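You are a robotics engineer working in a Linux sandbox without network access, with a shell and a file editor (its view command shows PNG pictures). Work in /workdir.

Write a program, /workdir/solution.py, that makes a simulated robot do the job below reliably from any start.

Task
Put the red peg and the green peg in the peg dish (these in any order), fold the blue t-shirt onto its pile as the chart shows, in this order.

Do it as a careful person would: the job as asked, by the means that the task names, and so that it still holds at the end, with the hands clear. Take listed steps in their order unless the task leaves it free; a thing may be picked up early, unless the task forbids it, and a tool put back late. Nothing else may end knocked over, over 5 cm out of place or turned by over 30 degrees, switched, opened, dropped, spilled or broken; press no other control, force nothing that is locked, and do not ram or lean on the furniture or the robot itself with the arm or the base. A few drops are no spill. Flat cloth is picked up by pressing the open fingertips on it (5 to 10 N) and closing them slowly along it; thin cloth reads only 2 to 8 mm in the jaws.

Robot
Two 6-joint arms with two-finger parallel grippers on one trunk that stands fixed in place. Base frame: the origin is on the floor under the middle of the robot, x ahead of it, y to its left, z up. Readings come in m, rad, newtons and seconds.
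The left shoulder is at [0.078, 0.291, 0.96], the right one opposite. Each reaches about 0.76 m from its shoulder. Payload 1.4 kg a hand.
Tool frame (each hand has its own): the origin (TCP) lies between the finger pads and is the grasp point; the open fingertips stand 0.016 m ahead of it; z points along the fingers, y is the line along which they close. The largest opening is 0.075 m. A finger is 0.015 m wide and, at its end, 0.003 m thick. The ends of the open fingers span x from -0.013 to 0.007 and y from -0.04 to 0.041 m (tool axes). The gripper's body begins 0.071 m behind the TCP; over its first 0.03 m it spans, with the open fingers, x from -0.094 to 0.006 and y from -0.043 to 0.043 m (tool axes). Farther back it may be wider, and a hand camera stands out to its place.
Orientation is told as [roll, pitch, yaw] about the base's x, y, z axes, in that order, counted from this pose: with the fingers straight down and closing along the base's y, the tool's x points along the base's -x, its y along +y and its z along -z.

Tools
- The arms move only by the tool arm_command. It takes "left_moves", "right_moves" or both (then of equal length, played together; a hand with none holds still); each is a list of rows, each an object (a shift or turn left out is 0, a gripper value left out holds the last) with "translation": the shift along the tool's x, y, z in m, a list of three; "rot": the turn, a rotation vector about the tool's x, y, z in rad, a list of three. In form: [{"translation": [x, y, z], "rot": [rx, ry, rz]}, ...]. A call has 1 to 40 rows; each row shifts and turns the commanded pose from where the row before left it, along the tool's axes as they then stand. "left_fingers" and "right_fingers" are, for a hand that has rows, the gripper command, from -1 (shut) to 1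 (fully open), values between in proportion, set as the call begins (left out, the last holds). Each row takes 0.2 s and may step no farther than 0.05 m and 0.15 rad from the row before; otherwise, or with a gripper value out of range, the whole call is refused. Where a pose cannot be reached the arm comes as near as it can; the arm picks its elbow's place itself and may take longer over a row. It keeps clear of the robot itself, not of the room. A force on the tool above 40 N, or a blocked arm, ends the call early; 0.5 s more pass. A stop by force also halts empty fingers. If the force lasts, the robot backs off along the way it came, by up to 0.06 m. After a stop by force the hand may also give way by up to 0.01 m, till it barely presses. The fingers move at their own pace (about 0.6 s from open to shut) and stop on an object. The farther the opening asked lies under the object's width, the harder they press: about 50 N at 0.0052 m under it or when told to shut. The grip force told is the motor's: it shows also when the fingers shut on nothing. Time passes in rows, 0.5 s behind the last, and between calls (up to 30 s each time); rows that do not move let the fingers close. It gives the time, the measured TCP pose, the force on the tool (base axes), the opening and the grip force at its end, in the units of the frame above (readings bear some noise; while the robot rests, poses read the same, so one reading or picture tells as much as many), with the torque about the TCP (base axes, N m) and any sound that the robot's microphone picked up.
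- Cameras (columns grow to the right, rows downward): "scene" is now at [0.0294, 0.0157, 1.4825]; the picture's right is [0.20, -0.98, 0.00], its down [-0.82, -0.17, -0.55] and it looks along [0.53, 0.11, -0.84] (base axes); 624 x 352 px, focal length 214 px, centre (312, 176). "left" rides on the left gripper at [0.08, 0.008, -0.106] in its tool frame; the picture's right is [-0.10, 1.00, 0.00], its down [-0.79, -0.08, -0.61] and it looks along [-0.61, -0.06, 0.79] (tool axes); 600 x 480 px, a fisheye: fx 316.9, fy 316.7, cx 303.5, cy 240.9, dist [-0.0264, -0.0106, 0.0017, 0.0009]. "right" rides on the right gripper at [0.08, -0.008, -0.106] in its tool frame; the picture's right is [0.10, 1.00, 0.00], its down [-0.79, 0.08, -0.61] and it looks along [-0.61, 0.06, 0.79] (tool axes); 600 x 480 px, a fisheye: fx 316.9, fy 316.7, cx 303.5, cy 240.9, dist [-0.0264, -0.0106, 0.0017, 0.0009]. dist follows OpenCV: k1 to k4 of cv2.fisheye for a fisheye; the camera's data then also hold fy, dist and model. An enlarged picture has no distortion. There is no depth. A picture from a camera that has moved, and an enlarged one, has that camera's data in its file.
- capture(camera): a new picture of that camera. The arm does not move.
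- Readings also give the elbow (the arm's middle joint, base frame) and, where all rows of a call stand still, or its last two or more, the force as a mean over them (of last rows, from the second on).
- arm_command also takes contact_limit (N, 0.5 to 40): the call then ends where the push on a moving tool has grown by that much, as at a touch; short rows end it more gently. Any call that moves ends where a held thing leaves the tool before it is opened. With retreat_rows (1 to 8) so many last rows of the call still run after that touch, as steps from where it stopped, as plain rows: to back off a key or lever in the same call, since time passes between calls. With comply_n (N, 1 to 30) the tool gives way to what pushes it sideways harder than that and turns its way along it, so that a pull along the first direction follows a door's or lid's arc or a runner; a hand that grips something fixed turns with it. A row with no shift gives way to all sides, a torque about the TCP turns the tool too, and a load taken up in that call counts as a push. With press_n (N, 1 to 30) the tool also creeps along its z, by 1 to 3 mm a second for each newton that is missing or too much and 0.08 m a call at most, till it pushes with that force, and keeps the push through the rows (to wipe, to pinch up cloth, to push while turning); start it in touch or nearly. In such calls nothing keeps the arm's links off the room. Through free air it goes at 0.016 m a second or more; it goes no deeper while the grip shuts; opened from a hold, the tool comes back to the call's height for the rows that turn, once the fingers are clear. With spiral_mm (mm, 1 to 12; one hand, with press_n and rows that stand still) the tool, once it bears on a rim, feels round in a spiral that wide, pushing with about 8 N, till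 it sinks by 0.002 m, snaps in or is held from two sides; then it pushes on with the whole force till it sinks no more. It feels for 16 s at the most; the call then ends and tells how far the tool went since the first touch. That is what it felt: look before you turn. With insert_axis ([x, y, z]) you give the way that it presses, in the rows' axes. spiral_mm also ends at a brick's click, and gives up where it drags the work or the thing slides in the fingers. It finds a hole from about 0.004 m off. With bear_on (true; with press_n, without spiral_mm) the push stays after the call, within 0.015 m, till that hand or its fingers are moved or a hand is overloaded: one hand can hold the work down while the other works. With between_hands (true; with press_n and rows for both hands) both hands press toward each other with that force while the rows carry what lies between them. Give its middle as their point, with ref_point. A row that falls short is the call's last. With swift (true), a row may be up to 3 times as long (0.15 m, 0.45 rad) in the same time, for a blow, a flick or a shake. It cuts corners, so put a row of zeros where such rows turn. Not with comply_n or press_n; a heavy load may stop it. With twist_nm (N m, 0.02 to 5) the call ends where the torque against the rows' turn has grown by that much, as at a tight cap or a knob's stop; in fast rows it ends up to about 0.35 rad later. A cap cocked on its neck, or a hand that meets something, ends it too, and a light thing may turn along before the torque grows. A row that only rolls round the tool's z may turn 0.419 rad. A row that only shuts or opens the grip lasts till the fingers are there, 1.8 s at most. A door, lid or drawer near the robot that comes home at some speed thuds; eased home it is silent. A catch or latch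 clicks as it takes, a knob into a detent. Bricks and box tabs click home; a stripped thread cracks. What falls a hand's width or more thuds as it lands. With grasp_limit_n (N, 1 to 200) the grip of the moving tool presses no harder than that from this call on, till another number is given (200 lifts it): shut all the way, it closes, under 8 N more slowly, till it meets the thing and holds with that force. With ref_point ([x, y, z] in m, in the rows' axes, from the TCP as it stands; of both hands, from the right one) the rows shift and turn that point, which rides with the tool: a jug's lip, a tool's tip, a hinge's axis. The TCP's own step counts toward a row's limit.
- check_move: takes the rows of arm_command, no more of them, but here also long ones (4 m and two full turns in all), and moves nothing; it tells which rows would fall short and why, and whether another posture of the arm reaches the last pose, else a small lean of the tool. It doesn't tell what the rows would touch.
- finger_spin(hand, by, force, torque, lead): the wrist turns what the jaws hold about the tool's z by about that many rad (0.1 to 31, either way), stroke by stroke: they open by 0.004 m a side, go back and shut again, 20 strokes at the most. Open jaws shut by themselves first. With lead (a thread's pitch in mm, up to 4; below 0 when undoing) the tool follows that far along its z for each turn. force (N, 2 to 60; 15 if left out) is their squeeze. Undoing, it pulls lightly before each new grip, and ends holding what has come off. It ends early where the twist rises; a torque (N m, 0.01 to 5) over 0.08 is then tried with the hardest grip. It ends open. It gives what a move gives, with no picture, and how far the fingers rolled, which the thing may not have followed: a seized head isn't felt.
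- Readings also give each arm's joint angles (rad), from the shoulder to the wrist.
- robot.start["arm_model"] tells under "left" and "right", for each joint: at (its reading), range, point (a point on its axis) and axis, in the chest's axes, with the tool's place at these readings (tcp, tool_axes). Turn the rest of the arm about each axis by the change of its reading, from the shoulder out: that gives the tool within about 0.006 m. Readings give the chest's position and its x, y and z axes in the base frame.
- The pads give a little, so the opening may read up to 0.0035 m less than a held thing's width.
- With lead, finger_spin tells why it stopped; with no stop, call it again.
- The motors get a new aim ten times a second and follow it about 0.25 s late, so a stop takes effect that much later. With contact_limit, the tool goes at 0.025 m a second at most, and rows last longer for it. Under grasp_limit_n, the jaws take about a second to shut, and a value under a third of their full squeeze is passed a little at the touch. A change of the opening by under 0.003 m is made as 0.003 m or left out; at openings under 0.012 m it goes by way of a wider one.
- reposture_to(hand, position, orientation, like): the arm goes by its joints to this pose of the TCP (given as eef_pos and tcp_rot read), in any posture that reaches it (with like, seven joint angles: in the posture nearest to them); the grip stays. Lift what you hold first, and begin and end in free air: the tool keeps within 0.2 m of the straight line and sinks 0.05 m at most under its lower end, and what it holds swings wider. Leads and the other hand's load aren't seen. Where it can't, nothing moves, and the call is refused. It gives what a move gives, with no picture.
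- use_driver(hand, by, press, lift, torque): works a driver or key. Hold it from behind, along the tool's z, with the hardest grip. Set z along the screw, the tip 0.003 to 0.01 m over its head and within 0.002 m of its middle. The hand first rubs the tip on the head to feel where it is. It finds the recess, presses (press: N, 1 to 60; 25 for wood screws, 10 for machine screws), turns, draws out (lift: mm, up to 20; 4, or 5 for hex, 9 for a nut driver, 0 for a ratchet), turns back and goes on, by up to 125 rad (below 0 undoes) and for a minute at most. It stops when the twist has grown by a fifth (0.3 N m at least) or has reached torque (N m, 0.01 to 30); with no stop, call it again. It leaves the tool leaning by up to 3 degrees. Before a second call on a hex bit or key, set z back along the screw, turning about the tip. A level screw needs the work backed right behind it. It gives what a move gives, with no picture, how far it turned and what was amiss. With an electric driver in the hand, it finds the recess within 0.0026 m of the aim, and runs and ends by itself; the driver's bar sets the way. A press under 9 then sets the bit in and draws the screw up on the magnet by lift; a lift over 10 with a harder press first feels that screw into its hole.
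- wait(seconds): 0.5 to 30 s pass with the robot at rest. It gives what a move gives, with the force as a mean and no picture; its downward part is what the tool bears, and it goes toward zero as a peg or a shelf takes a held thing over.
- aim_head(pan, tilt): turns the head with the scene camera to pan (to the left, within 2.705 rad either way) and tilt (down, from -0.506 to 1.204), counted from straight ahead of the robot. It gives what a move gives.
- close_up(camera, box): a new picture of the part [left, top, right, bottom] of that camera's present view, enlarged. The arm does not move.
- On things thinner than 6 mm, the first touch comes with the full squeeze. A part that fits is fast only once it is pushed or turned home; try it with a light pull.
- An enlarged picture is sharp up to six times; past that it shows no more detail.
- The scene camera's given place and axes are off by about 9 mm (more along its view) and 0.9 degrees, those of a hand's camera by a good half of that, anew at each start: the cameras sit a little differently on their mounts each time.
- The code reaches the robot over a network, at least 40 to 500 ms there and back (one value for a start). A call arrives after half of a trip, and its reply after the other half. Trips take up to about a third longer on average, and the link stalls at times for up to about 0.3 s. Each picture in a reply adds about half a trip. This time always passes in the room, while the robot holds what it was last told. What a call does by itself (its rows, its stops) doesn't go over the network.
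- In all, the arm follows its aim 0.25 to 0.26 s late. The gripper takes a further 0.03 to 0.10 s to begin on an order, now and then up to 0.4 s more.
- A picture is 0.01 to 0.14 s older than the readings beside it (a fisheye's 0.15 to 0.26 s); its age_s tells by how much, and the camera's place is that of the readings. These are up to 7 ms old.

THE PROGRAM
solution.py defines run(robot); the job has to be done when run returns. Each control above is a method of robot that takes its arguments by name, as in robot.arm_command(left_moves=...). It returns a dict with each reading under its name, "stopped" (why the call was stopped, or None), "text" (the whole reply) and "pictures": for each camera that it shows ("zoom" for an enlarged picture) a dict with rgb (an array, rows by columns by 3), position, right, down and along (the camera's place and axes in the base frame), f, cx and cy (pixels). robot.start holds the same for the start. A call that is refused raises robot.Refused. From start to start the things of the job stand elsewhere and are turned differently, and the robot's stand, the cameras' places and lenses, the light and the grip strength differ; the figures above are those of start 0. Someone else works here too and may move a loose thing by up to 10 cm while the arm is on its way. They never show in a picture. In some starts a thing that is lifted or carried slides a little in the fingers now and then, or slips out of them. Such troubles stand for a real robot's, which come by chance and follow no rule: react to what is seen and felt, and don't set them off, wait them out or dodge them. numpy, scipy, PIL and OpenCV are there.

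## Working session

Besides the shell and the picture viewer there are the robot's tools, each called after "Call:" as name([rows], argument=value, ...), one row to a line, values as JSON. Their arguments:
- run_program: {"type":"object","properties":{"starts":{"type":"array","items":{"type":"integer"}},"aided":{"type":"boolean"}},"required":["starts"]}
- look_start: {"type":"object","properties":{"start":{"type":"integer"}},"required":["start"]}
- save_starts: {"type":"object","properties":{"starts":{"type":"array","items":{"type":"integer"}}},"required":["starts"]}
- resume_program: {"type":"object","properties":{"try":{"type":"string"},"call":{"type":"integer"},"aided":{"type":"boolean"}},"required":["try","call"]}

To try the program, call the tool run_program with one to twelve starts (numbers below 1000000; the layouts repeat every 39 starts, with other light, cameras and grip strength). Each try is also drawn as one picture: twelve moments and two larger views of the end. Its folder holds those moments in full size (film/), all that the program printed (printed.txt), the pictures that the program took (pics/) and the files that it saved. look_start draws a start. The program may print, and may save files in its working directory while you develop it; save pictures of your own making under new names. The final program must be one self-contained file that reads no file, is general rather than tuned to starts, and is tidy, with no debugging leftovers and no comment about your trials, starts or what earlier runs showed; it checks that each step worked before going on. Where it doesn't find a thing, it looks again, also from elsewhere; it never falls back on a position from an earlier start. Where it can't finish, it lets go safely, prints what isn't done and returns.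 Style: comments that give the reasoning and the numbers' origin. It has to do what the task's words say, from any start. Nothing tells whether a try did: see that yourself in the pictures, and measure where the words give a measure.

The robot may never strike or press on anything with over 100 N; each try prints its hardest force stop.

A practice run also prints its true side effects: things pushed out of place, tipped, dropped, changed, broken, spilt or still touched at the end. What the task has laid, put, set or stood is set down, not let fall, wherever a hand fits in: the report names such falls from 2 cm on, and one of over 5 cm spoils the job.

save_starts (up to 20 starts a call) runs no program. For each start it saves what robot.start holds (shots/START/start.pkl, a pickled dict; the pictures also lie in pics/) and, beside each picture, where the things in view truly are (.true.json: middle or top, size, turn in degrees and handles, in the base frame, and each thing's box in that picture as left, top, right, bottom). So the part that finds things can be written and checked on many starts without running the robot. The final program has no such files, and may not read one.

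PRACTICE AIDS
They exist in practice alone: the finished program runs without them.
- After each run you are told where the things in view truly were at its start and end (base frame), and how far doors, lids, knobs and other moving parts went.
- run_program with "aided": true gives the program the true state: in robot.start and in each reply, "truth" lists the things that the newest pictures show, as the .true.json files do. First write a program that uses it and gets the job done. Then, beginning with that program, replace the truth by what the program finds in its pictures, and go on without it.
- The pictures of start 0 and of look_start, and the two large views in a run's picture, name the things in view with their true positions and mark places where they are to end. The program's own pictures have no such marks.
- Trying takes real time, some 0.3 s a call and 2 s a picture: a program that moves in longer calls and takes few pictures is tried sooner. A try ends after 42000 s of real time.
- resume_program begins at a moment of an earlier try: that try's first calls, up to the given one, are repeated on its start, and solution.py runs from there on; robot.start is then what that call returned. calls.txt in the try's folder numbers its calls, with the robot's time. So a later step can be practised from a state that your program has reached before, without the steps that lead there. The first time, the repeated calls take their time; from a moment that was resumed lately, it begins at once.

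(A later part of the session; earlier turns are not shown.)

View /workdir/view/a.png

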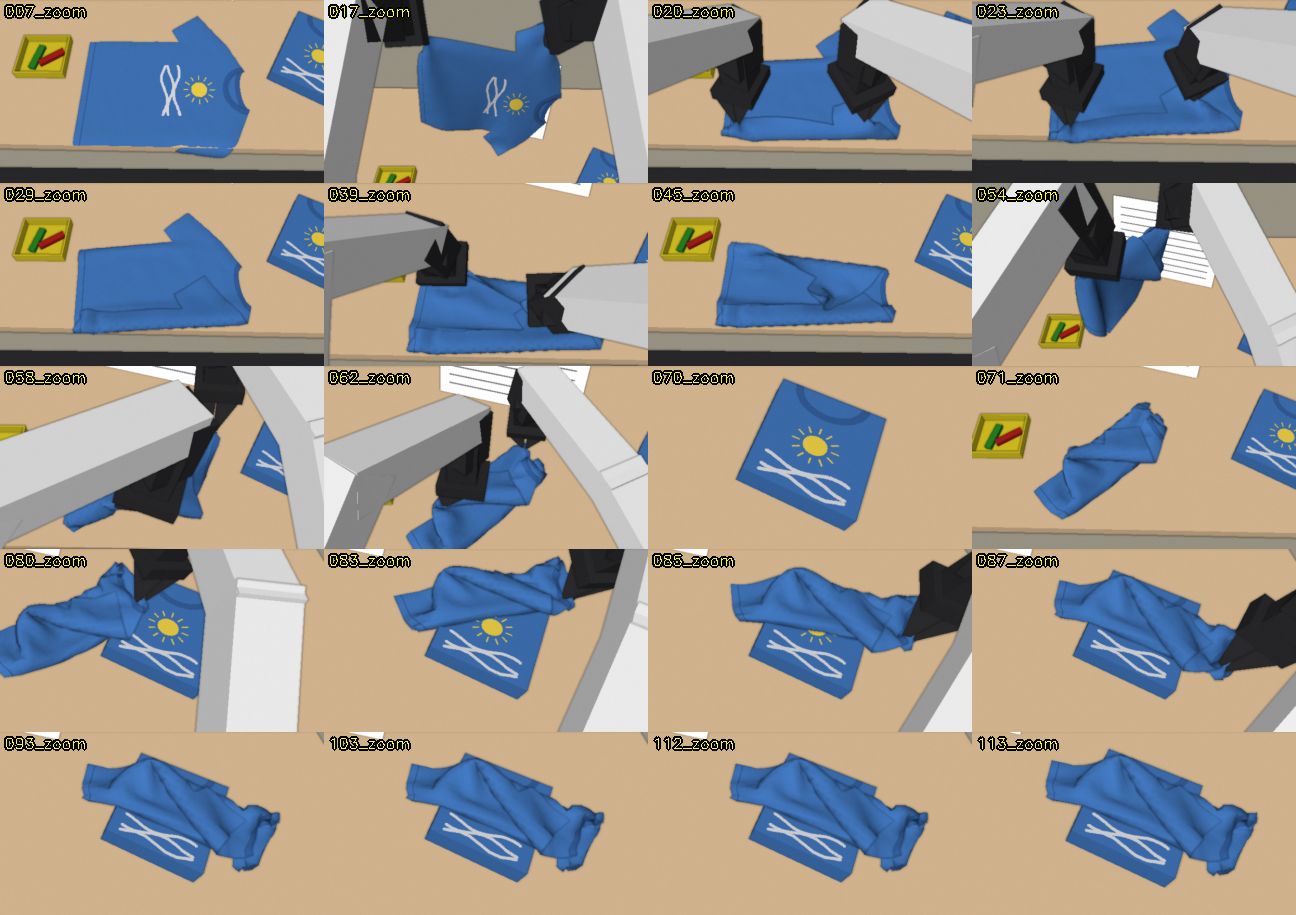

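```bash
cd /workdir && ls && wc -l p/*.py e.py tools/dev.py && cat e.py
```

```text
build.sh
e.py
e1.py
e2.py
e3.py
emu.sh
p
pics
rep.sh
runs
shots
sim
solution.py
src
start0
tools
view
   49 p/a_head.py
   82 p/b_kin.py
  170 p/c_plan.py
  187 p/d_see.py
  179 p/e_arms.py
  135 p/f_pegs.py
  135 p/g_cloth.py
  364 p/h_fold.py
   68 e.py
   46 tools/dev.py
 1415 total
ROUNDS, GO_ON, PEEK, CAP = 1, True, True, 120
HEM_INSET, LOOP, NEAR_LOOP, FLAP_LEAN = 0.017, (0.035, 0.015), (0.012, 0.02), 0.3
SHOULDER_IN, SHOULDER_DOWN, SHOULDER_OPENING, NECK_END, HALF_LEAN = 0.017, 0.02, 0.048, 0.015, 0.4
HEM_AT, COLLAR = (0.495, 0.04), 0.7
KNOWN = RIGHT
def pile_pose(body, table):
    around = grown(table.pile, 0.04)
    view = body.scene(MAP_POINTS[around][::50])
    sun, collar = find_print(view, PILE_TOP - 0.003, around)
    collar = box_of(cloth_map(view, PILE_TOP - 0.012) & around, collar)[1]
    return sun, collar, around
def on_pile(body, table, tag):
    body.scene(MAP_POINTS[grown(table.pile, 0.07)][::50]); tell(body, tag)
def slide(body, hand, point, level, shift, turn, opening, force):
    pose = grips(body.room, hand, at_height(point, level), 0.0, np.pi / 2, 0.3, SIDE[hand] * turn)[1][0]
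    body.transit({hand: shifted(hand, pose, 0.06 * UP)}, opening=opening)
    tcp, axes, _ = forward(hand, pose)
    body.press({hand: tcp}, force); peek(body, [hand])
    q = body.joints(); tip, axes = body.tip(hand), body.pose(hand)[1]; path = [q.copy()]
    for k in np.linspace(0, 1, 7)[1:]:
        a = turned(axes, k * turn); q[hand] = pressing(hand, inverse(hand, tip + at_height(k * shift, 0.0) - TIP * a[:, 2], a), force); path.append(q.copy())
    if length(shift) + abs(turn) > 0: body.play(path, [hand], 0.05); peek(body, [hand])
    body.lead({hand: [body.pose(hand)[0] + 0.06 * UP]}); peek(body, [hand])
def put_on_pile(body, table, near, up):
    hand, BAR = RIGHT, 0.18
    sun, collar, around = pile_pose(body, table)
    cloth = find_shirt(body, table, near, 0.015)[1]
    middle, up, wide, long = box_of(cloth, up)
    note('package', middle, np.degrees(bearing(up)), wide, long, 'fill', area(cloth) / wide / long)
    way = unit(-up * long - across(up) * wide)
    start = farthest(cloth, unit(-up - across(up))) - 0.019 * way
    own = np.array([(start - middle) @ up, (start - middle) @ across(up)]); way = unit(start - middle)
    end = sun + 0.008 * collar + own[0] * collar + own[1] * across(collar); end_way = unit(end - sun - 0.008 * collar)
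    axle = end - BAR * end_way; aim = unit(axle - (start - BAR * way))
    points = list(np.linspace(start, axle + BAR * aim, 14)); a = start - BAR * way; angles = []
    for p in points:
        w = unit(p - a); a = p - BAR * w; angles.append(bearing(w))
    swing = angles[-1] + np.linspace(0, wrap(bearing(end_way) - angles[-1]), 10)[1:]
    points = np.vstack([points, axle + BAR * heading(swing)]); angles = np.r_[angles, swing]
    note('tow', start, own, np.degrees(angles[[0, 13, -1]]), points[13], points[-1])
    spin = SIDE[hand] * (angles[-1] - angles[0] - np.diff(bearing(points[[0, -1]] - WAIST[hand, :2]))[0])
    pose = grips(body.room, hand, at_height(sun, PILE_TOP + 0.1), angles[-1], 0.0, 0.7, -spin)[1][0]
    body.transit({hand: pose}, opening=0.046)
    seen = find_print(body.hand_view(hand), PILE_TOP - 0.003, around)
    shift = seen[0] - sun if seen else np.median(body.offsets[hand], 0)
    note('pile shift', shift, 'sun', sun, np.degrees(bearing(collar)))
    pinch(body, cloth, {hand: (start, angles[0], 0.15)}, 0.046, spin=(spin, spin), lean=0.18, force=8.0)
    note('corner reads', body.opening(hand))
    to_pile = sample(distance_to(table.pile), points)
    heights = np.interp(np.minimum.accumulate(to_pile), [0.015, 0.1], [PILE_TOP + 0.025, TABLE + 0.025]); heights[0] = TABLE + 0.02
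    heights[12:] = PILE_TOP + 0.016; heights[-1] = PILE_TOP + 0.008
    points = points + np.linspace(body.offsets[hand][-1], shift, len(points))
    body.room.blocks.pop('pile'); first = body.pinched[hand]
    for a, b in ((0, 8), (8, 14), (14, 19), (19, 23)):
        body.pinched[hand] = turned(first, angles[a] - angles[0])
        tow(body, hand, points[a:b], angles[a:b], heights[a:b]); on_pile(body, table, 'towing')
        if b in (8, 23): peek(body, [hand])
    let_go(body, [hand], 0.046)
    body.room.put('pile', table.pile, PILE_TOP - 0.03); body.park(); on_pile(body, table, 'let go')
    slide(body, hand, sun + 0.008 * collar + shift, PILE_TOP + 0.008, 0.02 * collar, -0.35, 0.06, 5.0); body.park(); on_pile(body, table, 'slid')
    slide(body, hand, sun + 0.028 * collar + shift, PILE_TOP + 0.008, -0.02 * collar, 0.35, 0.06, 9.0); body.park(); on_pile(body, table, 'slid back')
def main(robot):
    if "EMU" in globals():
        for k, p in enumerate(EMU.pegs): p[0][:2] = np.array(EMU.L['dish'][:2]) + [0, 0.04 * k - 0.02]
    body = resumed(robot); table = Table(body)
    if "EMU" in globals():
        st = Stage(table); EMU.cl.place(st.at(0.01), bearing(SIDE[KNOWN] * st.along), False); EMU.cl.settle(0.2)
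    fold_shirt(body, table); note('ALL DONE')
```

```bash
cd /workdir && cat p/h_fold.py
```

```text
# ---------------------------------------------------------------- spreading and folding the shirt
# The shirt is worked on lying sideways: "out" runs across it, away from the robot, "along" to the left.
HALF_BODY, SHIRT_LENGTH, HALF_SPAN = 0.15, 0.43, 0.245
FOLDED_WIDTH, FOLDED_LENGTH = 0.186, 0.222     # between the chart's size and that of the pile
HEM_HOLD, SLEEVE_HOLD = 0.127, 0.17            # how far from the middle line the fingertips hold a side


class Stage:
    """The place on the table where the shirt is spread: within both hands' reach, and clear of things."""

    def __init__(self, table):
        x, y, turn = (a.ravel() for a in np.meshgrid(
            np.arange(0.25, 0.6, 0.01), np.arange(-0.36, 0.36, 0.015), np.arange(-1.0, 0.55, 0.1)))
        middle, out = np.stack([x, y], -1)[:, None], heading(turn)[:, None]

        def spots(outs, alongs):
            outs, alongs = (a.reshape(-1, 1) for a in np.meshgrid(outs, alongs))
            return middle + outs * out + alongs * across(out)

        def excess(values):
            return np.maximum(values, 0).max(1)

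        covered = spots([-0.1, 0, 0.1, 0.2, 0.28], np.linspace(-0.23, 0.23, 5))
        cost = (3 * excess(0.025 - sample(distance_to(table.pile | table.chart), covered))
                + 3 * excess(0.01 - sample(table.depth, covered))
                + 2 * excess(0.02 - sample(distance_to(table.dish), covered))
                + 2 * excess(0.27 - spots([-0.11], [-0.18, 0.18])[..., 0]) + 0.02 * turn ** 2)
        for hand in BOTH:
            corners = np.hstack([spots([0.137], [0.197 * SIDE[hand]]), spots([0.18], [0.14 * SIDE[hand]])])
            beyond = excess(length(corners - WAIST[hand, :2]) - 0.48)
            cost += 6 * beyond ** 2
        best = np.argmin(cost)
        self.middle, self.out, self.along = middle[best, 0], out[best, 0], across(out[best, 0])
        note('stage', self.middle, turn[best], 'cost', cost[best])  #dev

    def at(self, out, along=0.0):
        return self.middle + out * self.out + along * self.along


def find_shirt(body, table, near, height=0.003):
    """An enlarged picture round a point, and the map of the shirt that lies there."""
    view = body.scene(near + np.array([[-0.22, -0.36], [0.3, 0.36], [-0.22, 0.36], [0.3, -0.36]]))
    found = parts(cloth_map(view, TABLE + height) & ~grown(table.pile, 0.012), 0.004)
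    if not found:
        raise Slip('the shirt is not where it was laid')
    return view, min(found, key=lambda part: length(MAP_POINTS[part] - near).min())


def trail(body, table, stage, hand):
    """Hang the shirt from one hand and draw its lowest end out on the table. Returns its length."""
    side, start = SIDE[hand], body.pose(hand)[0]
    carry(body, {hand: [at_height(start, max(start[2], TABLE + 0.2)),
                        at_height(stage.at(0.04, -0.08 * side), TABLE + LONGEST + 0.03)]}, speed=0.45)
    hung = hanging_length(body, table, body.tip(hand))
    carry(body, {hand: [at_height(stage.at(0.04, -0.05 * side), TABLE + hung),
                        at_height(stage.at(0.0, 0.33 * side), TABLE + max(hung - 0.27, 0.1))]})
    return hung


def take_a_side(body, table, stage):
    """From any heap, get a hem corner into one hand and the sleeve of that side into the other.

    The lowest end of a hanging shirt is a corner, and the lowest end under a corner is the one
    across from it. Under that diagonal hangs the other sleeve, nearer to the hem corner's hand.
    Returns the hand that has the sleeve.
    """
    table.survey()
    cloth = find_shirt(body, table, MAP_POINTS[table.shirt].mean(0))[1]
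    border, centre = outline(grown(grown(cloth, -0.008), 0.008)), MAP_POINTS[cloth].mean(0)
    reach = length(border[:, None] - WAIST[:, :2])
    best = np.argmax(length(border - centre) - 2 * np.maximum(reach.min(1) - 0.53, 0)
                     - 2 * np.maximum(0.03 - sample(table.depth, border), 0))
    hand = int(np.argmin(reach[best]))
    pinch(body, cloth, {hand: (within(cloth, border[best]), bearing(border[best] - centre), np.pi / 2)})
    for last in (False, False, True):
        hung = trail(body, table, stage, hand)
        cloth = find_shirt(body, table, stage.middle)[1]
        tip = farthest(cloth, -SIDE[hand] * stage.along)
        pinch(body, cloth, {1 - hand: (within(cloth, tip), bearing(stage.out), 1.2)})
        if hung > 0.46 or last:
            break
        let_go(body, [hand])
        body.park([hand])
        hand = 1 - hand
    spread = hang_out(body, stage.at(0.2), stage.along, TABLE + 0.34, LONGEST)
    hung = hanging_length(body, table, (body.tip(LEFT) + body.tip(RIGHT)) / 2)
    stops = [holding(stage.at(out), stage.along, spread, TABLE + height)
             for out, height in ((0.18, hung), (-0.08, 0.08))]
    carry(body, {hand: [stop[hand] for stop in stops] for hand in BOTH})
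    tip = farthest(find_shirt(body, table, stage.middle)[1], stage.out)
    hand = int(np.argmax([length(body.tip(hand)[:2] - tip) for hand in BOTH]))
    carry(body, {hand: [at_height(stage.at(-0.05, 0.16 * SIDE[hand]), TABLE + 0.05)]})
    body.fingers([hand], PINCH_OPENING)
    body.park([hand])
    cloth = find_shirt(body, table, stage.middle)[1]
    tip = farthest(cloth & (length(MAP_POINTS - tip) < 0.13), unit(stage.out + 0.6 * SIDE[hand] * stage.along))
    pinch(body, cloth, {hand: (within(cloth, tip), bearing(stage.out), np.pi / 2)})
    return hand


def faces_robot(body):
    """Whether the head sees the print of the shirt that hangs between the hands."""
    view, shares = body.scene(), np.linspace(0, 1, 100)[:, None]
    line = body.tip(LEFT) + shares * (body.tip(RIGHT) - body.tip(LEFT))
    pixels = view.pixels(line - np.linspace(0.03, 0.27, 70)[:, None, None] * UP)
    columns, rows = np.moveaxis(np.clip(pixels, 0, np.array(view.blue.shape[::-1]) - 1).astype(int), -1, 0)
    note('print share', view.sun[rows, columns].mean())  #dev
    return view.sun[rows, columns].mean() > 0.003


def lay_out(body, table, stage, sleeve_hand, beyond):
    """Lay the shirt down toward the robot, held by one side; the face to the robot goes down.

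    If that is the print, and it is known how far each hand holds it beyond the side seam, they
    also fold that side back over the shirt. Returns whether they did.
    """
    spread = hang_out(body, stage.at(0.255), stage.along, TABLE + 0.43, 0.38)
    look(body, 'hung')  #dev
    folding = beyond is not None and faces_robot(body)
    fold, tracks, alongs = -FOLDED_WIDTH / 2, {}, SIDE * spread / 2 - 0.025 * SIDE[sleeve_hand]
    for hand in BOTH:
        hold = HALF_BODY - 0.01 + beyond[hand] if beyond else SLEEVE_HOLD if hand == sleeve_hand else HEM_HOLD
        # The hands run ahead of the cloth at first, so that its far tips are drawn out flat.
        way = [(0.255, 0.255 + hold), (0.23, 0.215 + hold), (-0.02, 0.07 + hold), (fold - 0.01, hold + fold + 0.01)]
        if not folding:
            way.append((fold - 0.02, 0.015))
        tracks[hand] = [at_height(stage.at(out, alongs[hand]), TABLE + TIP + height) for out, height in way]
    carry(body, tracks, speed=0.3)
    if folding:
        edge, out, seen = straight_side(find_shirt(body, table, stage.middle)[1], stage.out)
        note('far seam', (edge - stage.middle) @ stage.out, np.degrees(bearing(out) - bearing(stage.out)), 'seen', seen)  #dev
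        if seen < 0.05 or (edge - stage.middle) @ stage.out < 0.07:
            edge, out = stage.at(0.137), stage.out
        spots = {}
        for hand in BOTH:
            tip = body.tip(hand)
            short = ((edge + np.median(body.offsets[hand], 0) - tip[:2]) @ out - FOLDED_WIDTH + beyond[hand]
                     - NEAR_LOOP[int(hand == sleeve_hand)])
            spots[hand], tracks[hand] = tip[:2] + short * out, [at_height(tip[:2] + 0.8 * short * out, TABLE + 0.05)]
            note('near fold', hand, 'beyond', beyond[hand], 'short', short, 'edge', (edge - stage.middle) @ out)  #dev
        carry(body, tracks, speed=0.15)
        carry(body, {hand: [at_height(spot, TABLE + TIP + 0.012)] for hand, spot in spots.items()}, speed=0.15)
        look(body, 'down')  #dev
    let_go(body, BOTH)
    body.park()
    return folding


def far_corners(cloth, out, sleeve_hand):
    """Picks for the far hem corner and the top of the far sleeve, or None if they do not show."""
    up = SIDE[sleeve_hand] * across(out)
    hem = within(cloth, farthest(cloth, unit(out - 0.8 * up)) + 0.015 * up, 0.0)
    sleeve = within(cloth, farthest(cloth, unit(out + 0.4 * up)) - 0.03 * out + 0.02 * up, 0.012)
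    note('corners apart', length(hem - sleeve), 'area', area(cloth))  #dev
    if not (area(cloth) > 0.06 and 0.24 < length(hem - sleeve) < 0.42):
        return None
    return {1 - sleeve_hand: (within(cloth, hem + 0.01 * up, 0.0), bearing(up), 0.7), sleeve_hand: (sleeve, bearing(out), np.pi / 2)}


class Spread:
    """The shirt as it lies with its near side folded in, measured from that fold and the hem."""

    def __init__(self, cloth, stage, sleeve_hand):
        fold, near, straight = straight_side(cloth, -stage.out)
        self.cloth, self.out, self.sleeve_hand = cloth, -near, sleeve_hand
        self.up = SIDE[sleeve_hand] * across(self.out)
        hem, down, _ = straight_side(cloth, -self.up)
        self.origin = fold + ((hem - fold) @ self.up) * self.up
        out, up = ((MAP_POINTS[cloth] - self.origin) @ axis for axis in (self.out, self.up))
        widths = [out[np.abs(up - place) < CELL].max(initial=0) for place in (0.03, 0.2)]
        self.neat = (abs(up.max() - SHIRT_LENGTH) < 0.04 and out.max() - widths[1] > 0.03
                     and all(abs(width - HALF_BODY - FOLDED_WIDTH / 2) < 0.035 for width in widths))
        note('spread: area', area(cloth), 'length', up.max(), 'span', out.max(), 'widths', np.array(widths), 'straight', straight, 'neat', self.neat, 'hem skew', np.degrees(np.arcsin(down @ self.out)))  #dev


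def fold_far_side(body, shirt):
    corner = farthest(shirt.cloth, unit(shirt.out - shirt.up))
    tip = farthest(shirt.cloth, shirt.out)
    picks = {1 - shirt.sleeve_hand: (corner + 0.022 * shirt.up - HEM_INSET * shirt.out, bearing(shirt.out), 0.4),
             shirt.sleeve_hand: (within(shirt.cloth, tip, 0.02), bearing(shirt.up), 1.0)}
    tracks, turns = {}, {}
    for hand, point in pinch(body, shirt.cloth, picks).items():
        way = 2 * ((point - shirt.origin) @ shirt.out - FOLDED_WIDTH) - LOOP[int(hand == shirt.sleeve_hand)]
        note('far way', hand, way)  #dev
        start, rise = body.tip(hand)[:2], np.clip(0.35 * way, 0.04, 0.1)
        turns[hand] = leaned(body.pinched[hand], -shirt.out, FLAP_LEAN)
        tracks[hand] = [at_height(start - share * way * shirt.out, TABLE + 0.005 + low * 0.012 + high * rise) - TIP * turns[hand][:, 2]
                        for share, low, high in ((0.04, 0, 0.5), (0.16, 0, 0.9), (0.4, 0, 1), (0.7, 0.3, 0.95), (0.92, 0.7, 0.5), (1, 1, 0))]
    carry(body, tracks, turns, speed=0.2, twist=0.03)
    look(body, 'down')  #dev
    let_go(body, BOTH)
    body.park()


def fold_in_half(body, cloth, up, hem, collar):
    """Hang the strip up by its shoulders, lay it down from the hem on, and half way turn back.

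    That leaves the collar on top, over the hem at the given point and pointing the given way.
    """
    middle, up, wide, long = box_of(cloth, up)
    note('strip', wide, long, np.array([np.ptp((MAP_POINTS[cloth] - middle)[np.abs((MAP_POINTS[cloth] - middle) @ up - a) < CELL] @ across(up)) for a in (-0.18, -0.09, 0, 0.09, 0.17)]))  #dev
    turn, points, picks = wrap(bearing(-collar) - bearing(up)), MAP_POINTS[cloth] - middle, {}
    for hand in BOTH:
        aside = -SIDE[hand] * (wide / 2 - SHOULDER_IN)
        top = np.max(points[np.abs(points @ across(up) - aside) < CELL] @ up)
        picks[hand] = (middle + aside * across(up) + (top - SHOULDER_DOWN) * up, bearing(up) - SIDE[hand] * 0.7, 0.3)
    points = pinch(body, cloth, picks, SHOULDER_OPENING, spin=SIDE * turn)
    hung = np.mean([(point - middle) @ up for point in points.values()]) + long / 2 - 0.015
    starts = np.array([body.tip(hand)[:2] for hand in BOTH])
    spread, first = length(starts[LEFT] - starts[RIGHT]) + 0.005, starts.mean(0)
    note('shoulders', spread, 'hung', hung)  #dev

    def lead(way, speed):
        """Rows of middle, height of the fingertips, share of the turn, and trailing lean."""
        knots = np.linspace(0, len(way), 4 * len(way) + 1)[1:]
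        x, y, height, share, lean = (np.interp(knots, np.arange(len(way) + 1), a) for a in np.transpose([lead.last, *way]))
        lead.last, tracks, turns = way[-1], {}, {}
        for hand in BOTH:
            turns[hand] = np.array([leaned(turned(body.pinched[hand], k * turn), collar, a) for k, a in zip(share, lean)])
            spot = np.stack([x, y], -1) - SIDE[hand] * spread / 2 * across(heading(bearing(up) + share * turn))
            tracks[hand] = at_height(spot + np.outer(share, np.median(body.offsets[hand], 0)), TABLE + height) - TIP * turns[hand][..., 2]
        body.lead(tracks, 0.02, turns, speed=speed)
        check_hold(body, BOTH)

    lead.last = (*first, 0.005, 0, 0)
    lead([(*first - 0.02 * up, 0.09, 0, 0), (*first - 0.14 * up, 0.26, 0.1, 0), (*first - 0.25 * up, hung + 0.02, 0.4, 0),
          (*hem + 0.04 * collar, hung + 0.03, 1, 0)], 0.24)
    look(body, 'strip hung'); peek(body, BOTH)  #dev
    half = hung / 2 + 0.01
    lead([(*hem + 0.02 * collar, hung - 0.01, 1, 0), (*hem - (half + 0.03) * collar, hung - half + 0.01, 1, 0)], 0.2)
    look(body, 'half down'); peek(body, BOTH)  #dev
    lead([(*hem - 0.12 * collar, 0.13, 1, 0.3 * HALF_LEAN), (*hem - 0.045 * collar, 0.07, 1, 0.8 * HALF_LEAN), (*hem - NECK_END * collar, 0.03, 1, HALF_LEAN)], 0.2)
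    look(body, 'down'); peek(body, BOTH)  #dev
    body.fingers(BOTH, 0.025)
    body.lead({hand: [body.pose(hand)[0] + at_height(0.03 * collar, 0.02), body.pose(hand)[0] + at_height(0.04 * collar, 0.06)] for hand in BOTH}, 0.02)
    peek(body, BOTH)  #dev
    body.park()


def find_print(view, z, region):
    """Where the sun of a face-up shirt is, and the direction from the waves under it to the collar."""
    yellow, blue, light = view.on_level(z, view.sun, view.blue, view.light)
    suns = parts(grown(yellow & region, -0.004), 0.0002)
    if not suns:
        return None
    sun = MAP_POINTS[suns[0]].mean(0)
    white = ~blue & ~yellow & (light > np.log(110)) & (np.abs(length(MAP_POINTS - sun) - 0.07) < 0.022)
    waves = MAP_POINTS[white & grown(cloth_map(view, z), -0.006)]
    return (sun, unit(sun - waves.mean(0))) if len(waves) > 30 else None


# A folded shirt that is drawn by the middle of a side follows like a trailer with its axle this far behind.
TOW_BAR = 0.15


def tow_path(table, start, start_way, end, end_way):
    """Places and directions of a grip that tows the shirt to the pile, on a cubic curve of its axle."""
    first, last = (a.reshape(-1, 1, 1) for a in np.meshgrid(*[np.geomspace(0.008, 0.4, 12)] * 2))
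    t = (0.5 - 0.5 * np.cos(np.linspace(0, np.pi, 160)))[:, None]
    a, d = start - TOW_BAR * start_way, end - TOW_BAR * end_way
    b, c = a + first * start_way, d - last * end_way
    axle = (1 - t) ** 3 * a + 3 * t * (1 - t) * ((1 - t) * b + t * c) + t ** 3 * d
    way = unit((1 - t) ** 2 * (b - a) + 2 * t * (1 - t) * (c - b) + t ** 2 * (d - c))
    grip, middle, turning = axle + TOW_BAR * way, axle + TOW_BAR / 2 * way, length(np.diff(way, axis=1))
    to_pile = sample(distance_to(table.pile), middle)
    faults = np.max([length(grip - WAIST[RIGHT, :2]) - max(0.55, length(end - WAIST[RIGHT, :2])), 0.26 - grip[..., 0],
                     0.06 - sample(table.depth, middle),
                     0.14 - sample(distance_to(table.dish | table.chart), middle)], 0)
    cost = (np.sum(turning * (1 + 2 * (to_pile[:, 1:] < 0.11)), 1) + 30 * np.maximum(faults, 0).max(1)
            + 100 * np.maximum(faults, 0).mean(1))
    best = np.argmin(cost)
    travel = np.r_[0, np.cumsum(length(np.diff(grip[best], axis=0)))]
    keep = np.searchsorted(travel, np.linspace(0, travel[-1] - 1e-9, int(travel[-1] / 0.03) + 2))
    note('tow cost', cost[best], 'fault', faults[best].max(), 'travel', travel[-1], 'tangents', first[best, 0, 0], last[best, 0, 0])  #dev
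    return grip[best, keep], np.unwrap(bearing(way[best]))[keep]


def tow(body, hand, points, angles, heights):
    """Draw the held shirt along, turning the hand with it."""
    axes = np.array([turned(body.pinched[hand], angle - angles[0]) for angle in angles])
    body.lead({hand: at_height(points, heights) - TIP * axes[..., 2]}, 0.03, {hand: axes}, speed=0.15)
    check_hold(body, [hand])


def put_on_pile(body, table, near, up):
    """Draw the folded shirt by its right side up onto the pile."""
    around = grown(table.pile, 0.04)
    view = body.scene(MAP_POINTS[around][::50])
    sun, collar = find_print(view, PILE_TOP - 0.003, around)
    collar = box_of(cloth_map(view, PILE_TOP - 0.012) & around, collar)[1]
    for _ in range(4):
        cloth = find_shirt(body, table, near, 0.015)[1]
        middle, up, wide, long = box_of(cloth, up)
        note('package', middle, np.degrees(bearing(up)), wide, long, 'fill', area(cloth) / wide / long)  #dev
        start = middle - (wide / 2 - SIDE_INSET) * across(up)
        end = sun + 0.008 * collar - (wide / 2 - SIDE_INSET - SIDE_SHORT) * across(collar)
        points, angles = tow_path(table, start, -across(up), end, -across(collar))
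        reach = length(points[:, None] - WAIST[:, :2])
        hand = RIGHT if reach[0, RIGHT] < max(0.54, reach[0, LEFT]) else LEFT
        if hand == LEFT:
            stop = np.argmax((reach[:, LEFT] > 0.56) | (reach[:, RIGHT] < 0.47) | (sample(distance_to(table.pile), points) < 0.06))
            points, angles = points[:stop + 1], angles[:stop + 1]
        spin = SIDE[hand] * (angles[-1] - angles[0] - np.diff(bearing(points[[0, -1]] - WAIST[hand, :2]))[0])
        shift = np.zeros(2)
        if hand == RIGHT:
            # The hand looks at the pile from where it will let go, since its error changes with the posture.
            pose = grips(body.room, hand, at_height(end, PILE_TOP + 0.08), angles[-1], 0.0, 0.7, -spin)[1][0]
            body.transit({hand: pose}, opening=SIDE_OPENING)
            seen = find_print(body.hand_view(hand), PILE_TOP - 0.003, around)
            shift = seen[0] - sun if seen else np.median(body.offsets[hand], 0)
            note('pile shift', shift, 'sun', sun, np.degrees(bearing(collar)))  #dev
        pinch(body, cloth, {hand: (start, angles[0], 0.2)}, SIDE_OPENING, spin=(spin, spin), lean=SIDE_LEAN, force=SIDE_FORCE)
        note('side reads', body.opening(hand))  #dev
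        to_pile = sample(distance_to(table.pile), points)
        heights = np.interp(np.minimum.accumulate(to_pile), [0.01, 0.1], [PILE_TOP + TOW_HIGH, TABLE + 0.03])
        heights[-2:] = np.array([0.028, 0.012]) + (PILE_TOP if hand == RIGHT else TABLE)
        points = points + np.linspace(body.offsets[hand][-1], shift if hand == RIGHT else body.offsets[hand][-1], len(points))
        body.room.blocks.pop('pile')
        split = int(np.argmax(to_pile < 0.0)) if hand == RIGHT else 0  #dev
        if split:  #dev
            tow(body, hand, points[:split], angles[:split], heights[:split]); look(body, 'towing'); body.pinched[hand] = turned(body.pinched[hand], angles[split] - angles[0])  #dev
        tow(body, hand, points[split:], angles[split:], heights[split:])
        look(body, 'towed'); peek(body, [hand])  #dev
        let_go(body, [hand], SIDE_OPENING)
        body.room.put('pile', table.pile, PILE_TOP + 0.03 * (hand == RIGHT))
        body.park()
        if hand == RIGHT:
            return
        up, near = heading(angles[-1] + np.pi / 2), points[-1]


def fold_shirt(body, table):
    stage, sleeve_hand = Stage(table), None
    sleeve_hand = globals().get('KNOWN')  #dev
    for _ in range(ROUNDS):
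        try:
            picks = None
            if sleeve_hand is not None:
                cloth = find_shirt(body, table, stage.middle)[1]
                picks = far_corners(cloth, stage.out, sleeve_hand)
            if picks:
                seam, out, _ = straight_side(cloth, stage.out)
                beyond = {hand: np.clip((point - seam) @ out, -0.03, 0.06) for hand, point in pinch(body, cloth, picks).items()}
            else:
                sleeve_hand, beyond = take_a_side(body, table, stage), None
            if not lay_out(body, table, stage, sleeve_hand, beyond):
                continue
            shirt = Spread(find_shirt(body, table, stage.middle, 0.005)[1], stage, sleeve_hand)
            if shirt.neat or GO_ON:
                fold_far_side(body, shirt)
                hem, collar = np.array(HEM_AT), heading(COLLAR)
                fold_in_half(body, find_shirt(body, table, stage.middle, 0.01)[1], shirt.up, hem, collar)
                put_on_pile(body, table, hem - 0.1 * collar, collar)
                body.scene(MAP_POINTS[grown(table.pile, 0.06)][::50])
                return
        except Slip as slip:
            note('SLIP', slip)  #dev
            held = [hand for hand in BOTH if 0.001 < body.opening(hand) < 0.03 and body.tip(hand)[2] > TABLE + 0.03]
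            if held:
                carry(body, {hand: [at_height(stage.at(0.1, 0.08 * SIDE[hand]), max(body.tip(hand)[2], TABLE + 0.1)),
                                    at_height(stage.at(0.0, 0.15 * SIDE[hand]), TABLE + 0.06)] for hand in held})
            let_go(body, BOTH)
            body.park()
    raise Trouble('the shirt is not folded')
```

```bash
cd /workdir && cat p/g_cloth.py
```

```text
# ---------------------------------------------------------------- handling cloth
PINCH_OPENING, PINCH_FORCE = 0.04, 6.0    # the ridge between the jaws is half the opening high
PINCH_TILT = 0.45                         # fingers that lean more slide over the cloth
HOVER = 0.07                              # fingertips pass over any fold at this height
LONGEST = 0.52                            # the shirt's diagonal: it hangs no lower than this


class Slip(Trouble):
    """The cloth was not caught, or has left the fingers."""


def within(cloth, tip, least=0.022):
    """The point nearest to a tip of the cloth at which both fingertips are on it."""
    inner = MAP_POINTS[grown(cloth, -0.014)]
    gaps = length(inner - tip)
    return inner[np.argmin(np.where(gaps > least, gaps, 1))]


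def farthest(cloth, direction):
    """The tip of the cloth that reaches out the most in a direction."""
    border = outline(grown(grown(cloth, -0.006), 0.006))
    reach = border @ direction
    return border[reach > reach.max() - 0.004].mean(0)


def seen_shift(view, cloth, point, guess):
    """How far the cloth round a point lies, in a hand's view, from where a map has it."""
    near = CELL * np.stack(np.mgrid[-32:33, -32:33], -1)
    around = point + guess + CELL * np.stack(np.mgrid[-50:51, -50:51], -1)
    shape = sample(cloth.astype(float), point + near)
    weight = np.exp(-(length(near) / 0.045) ** 2)
    blue = sample(cloth_map(view, TABLE + 0.003).astype(float), around)
    known = view.on_level(TABLE, ~view.hidden, points=around)[0]
    misfit = sum(cv2.matchTemplate(a.astype(np.float32), b.astype(np.float32), cv2.TM_CCORR)
                 for a, b in ((known * blue, weight * (1 - shape)), (known * (1 - blue), weight * shape)))
    shifts = CELL * np.stack(np.mgrid[-18:19, -18:19], -1)
    misfit = misfit / weight.sum() + 20 * length(shifts) ** 2       # along a straight edge, stay
    note('shift', guess + shifts.reshape(-1, 2)[np.argmin(misfit)], 'misfit', misfit.min())  #dev
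    return guess + shifts.reshape(-1, 2)[np.argmin(misfit)]


def pinch(body, cloth, picks, opening=PINCH_OPENING, level=TABLE, spin=(0.0, 0.0), lean=0.0, force=PINCH_FORCE):
    """Pinch the cloth at {hand: (point, direction of the jaws' travel, slack of that)}.

    Returns the points of the map that the hands have truly come to.
    """
    guess = [np.median(offsets, 0) for offsets in body.offsets]
    options = {hand: grips(body.room, hand, at_height(point + guess[hand], level), closing, slack, PINCH_TILT, spin[hand], lean)
               for hand, (point, closing, slack) in picks.items()}
    for hand in set(BOTH) - set(picks):
        options[hand] = (np.zeros(1), body.joints()[hand][None])
    poses = best_pair(options[LEFT], options[RIGHT])[1]
    if poses is None:
        raise Slip('the cloth is out of reach')
    body.transit({hand: shifted(hand, poses[hand], HOVER * UP) for hand in picks}, opening=opening)
    targets = {}
    for hand, (point, _, _) in picks.items():
        body.offsets[hand].append(seen_shift(body.hand_view(hand), cloth, point, guess[hand]))
        tcp, body.pinched[hand], _ = forward(hand, poses[hand])
        targets[hand] = tcp + at_height(body.offsets[hand][-1] - guess[hand], 0.0)
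        note('pinch', hand, point, 'closing', np.degrees(bearing(body.pinched[hand][:, 1])), 'tilt', np.arccos(-body.pinched[hand][2, 2]))  #dev
    body.press(targets, force)
    body.fingers(picks, 0.0)
    peek(body, picks)  #dev
    check_hold(body, picks)
    return {hand: body.tip(hand)[:2] - body.offsets[hand][-1] for hand in picks}


def check_hold(body, hands):
    """Shut jaws read nothing, and one fold of the shirt 0.002 m."""
    if min(body.opening(hand) for hand in hands) < 0.001:
        raise Slip('the cloth is not in the fingers')


def carry(body, tracks, turns=None, speed=0.35, twist=0.012):
    """Lead the held cloth through {hand: points}; the hands tilt as the height requires."""
    steps = len(next(iter(tracks.values())))
    fine = np.linspace(0, steps, 4 * steps + 1)[1:]
    for hand, track in tracks.items():
        knots = np.vstack([body.pose(hand)[0], track])
        tracks[hand] = np.stack([np.interp(fine, np.arange(steps + 1), a) for a in knots.T], -1)
    body.lead(tracks, twist, turns or {hand: body.pinched[hand] for hand in tracks}, speed=speed)
    check_hold(body, tracks)


def let_go(body, hands, opening=PINCH_OPENING):
    """Open the fingers and draw them out of the ridge."""
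    body.fingers(hands, opening)
    body.lead({hand: [body.pose(hand)[0] + 0.05 * UP] for hand in hands})
    peek(body, hands)  #dev


def turned(axes, angle):
    return Rotation.from_rotvec(angle * UP).as_matrix() @ axes


def leaned(axes, way, angle):
    """Tool axes turned so that the wrist moves ahead along a level way, and the fingers trail."""
    return Rotation.from_rotvec(angle * at_height(across(unit(way[:2])), 0.0)).as_matrix() @ axes


def hanging_length(body, table, top):
    """How far the cloth hangs down from a point, as the head sees it."""
    view = body.scene()
    drops = np.arange(0.2, top[2] - TABLE + 0.03, 0.005)
    pixels = view.pixels(top - drops[:, None, None] * UP + np.outer(np.linspace(-0.08, 0.08, 33), view.axes[0]))
    columns, rows = np.moveaxis(np.clip(pixels, 0, np.array(view.blue.shape[::-1]) - 1).astype(int), -1, 0)
    behind = sample(grown(table.pile, 0.02).astype(float), view.cast(pixels, TABLE)) > 0
    hung = drops[np.any(view.blue[rows, columns] & ~behind, 1)].max(initial=0.2)
    note('hung', hung)  #dev
    return hung


def holding(middle, along, spread, height):
    """Places of the two hands, some way apart along a level line that runs to the left."""
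    return {hand: at_height(middle + SIDE[hand] * spread / 2 * along, height) for hand in BOTH}


def hang_out(body, middle, along, height, widest):
    """Lift the shirt by both hands and part them till it is taut. Returns how far apart they are."""
    starts = np.array([body.pose(hand)[0] for hand in BOTH])
    spread = length(starts[LEFT] - starts[RIGHT])
    turn = wrap(bearing(along) - bearing(starts[LEFT] - starts[RIGHT]))
    body.pinched = [turned(axes, turn) for axes in body.pinched]
    goals, lifted = holding(middle, along, spread, height), max(starts[:, 2].max(), TABLE + 0.18)
    carry(body, {hand: [at_height(starts[hand], lifted), goals[hand]] for hand in BOTH}, speed=0.4)
    # Taut cloth holds the soft arms back by nearly half of a step.
    while (spread := length(body.pose(LEFT)[0] - body.pose(RIGHT)[0])) < widest - 0.01:
        step = min(0.04, widest - spread)
        carry(body, {hand: [goal] for hand, goal in holding(middle, along, spread + step, height).items()})
        gain = length(body.pose(LEFT)[0] - body.pose(RIGHT)[0]) - spread
        note('spread', spread, 'gain', gain, 'of', step)  #dev
        if gain < step - 0.013:
            return spread + gain - 0.015
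    return spread
```

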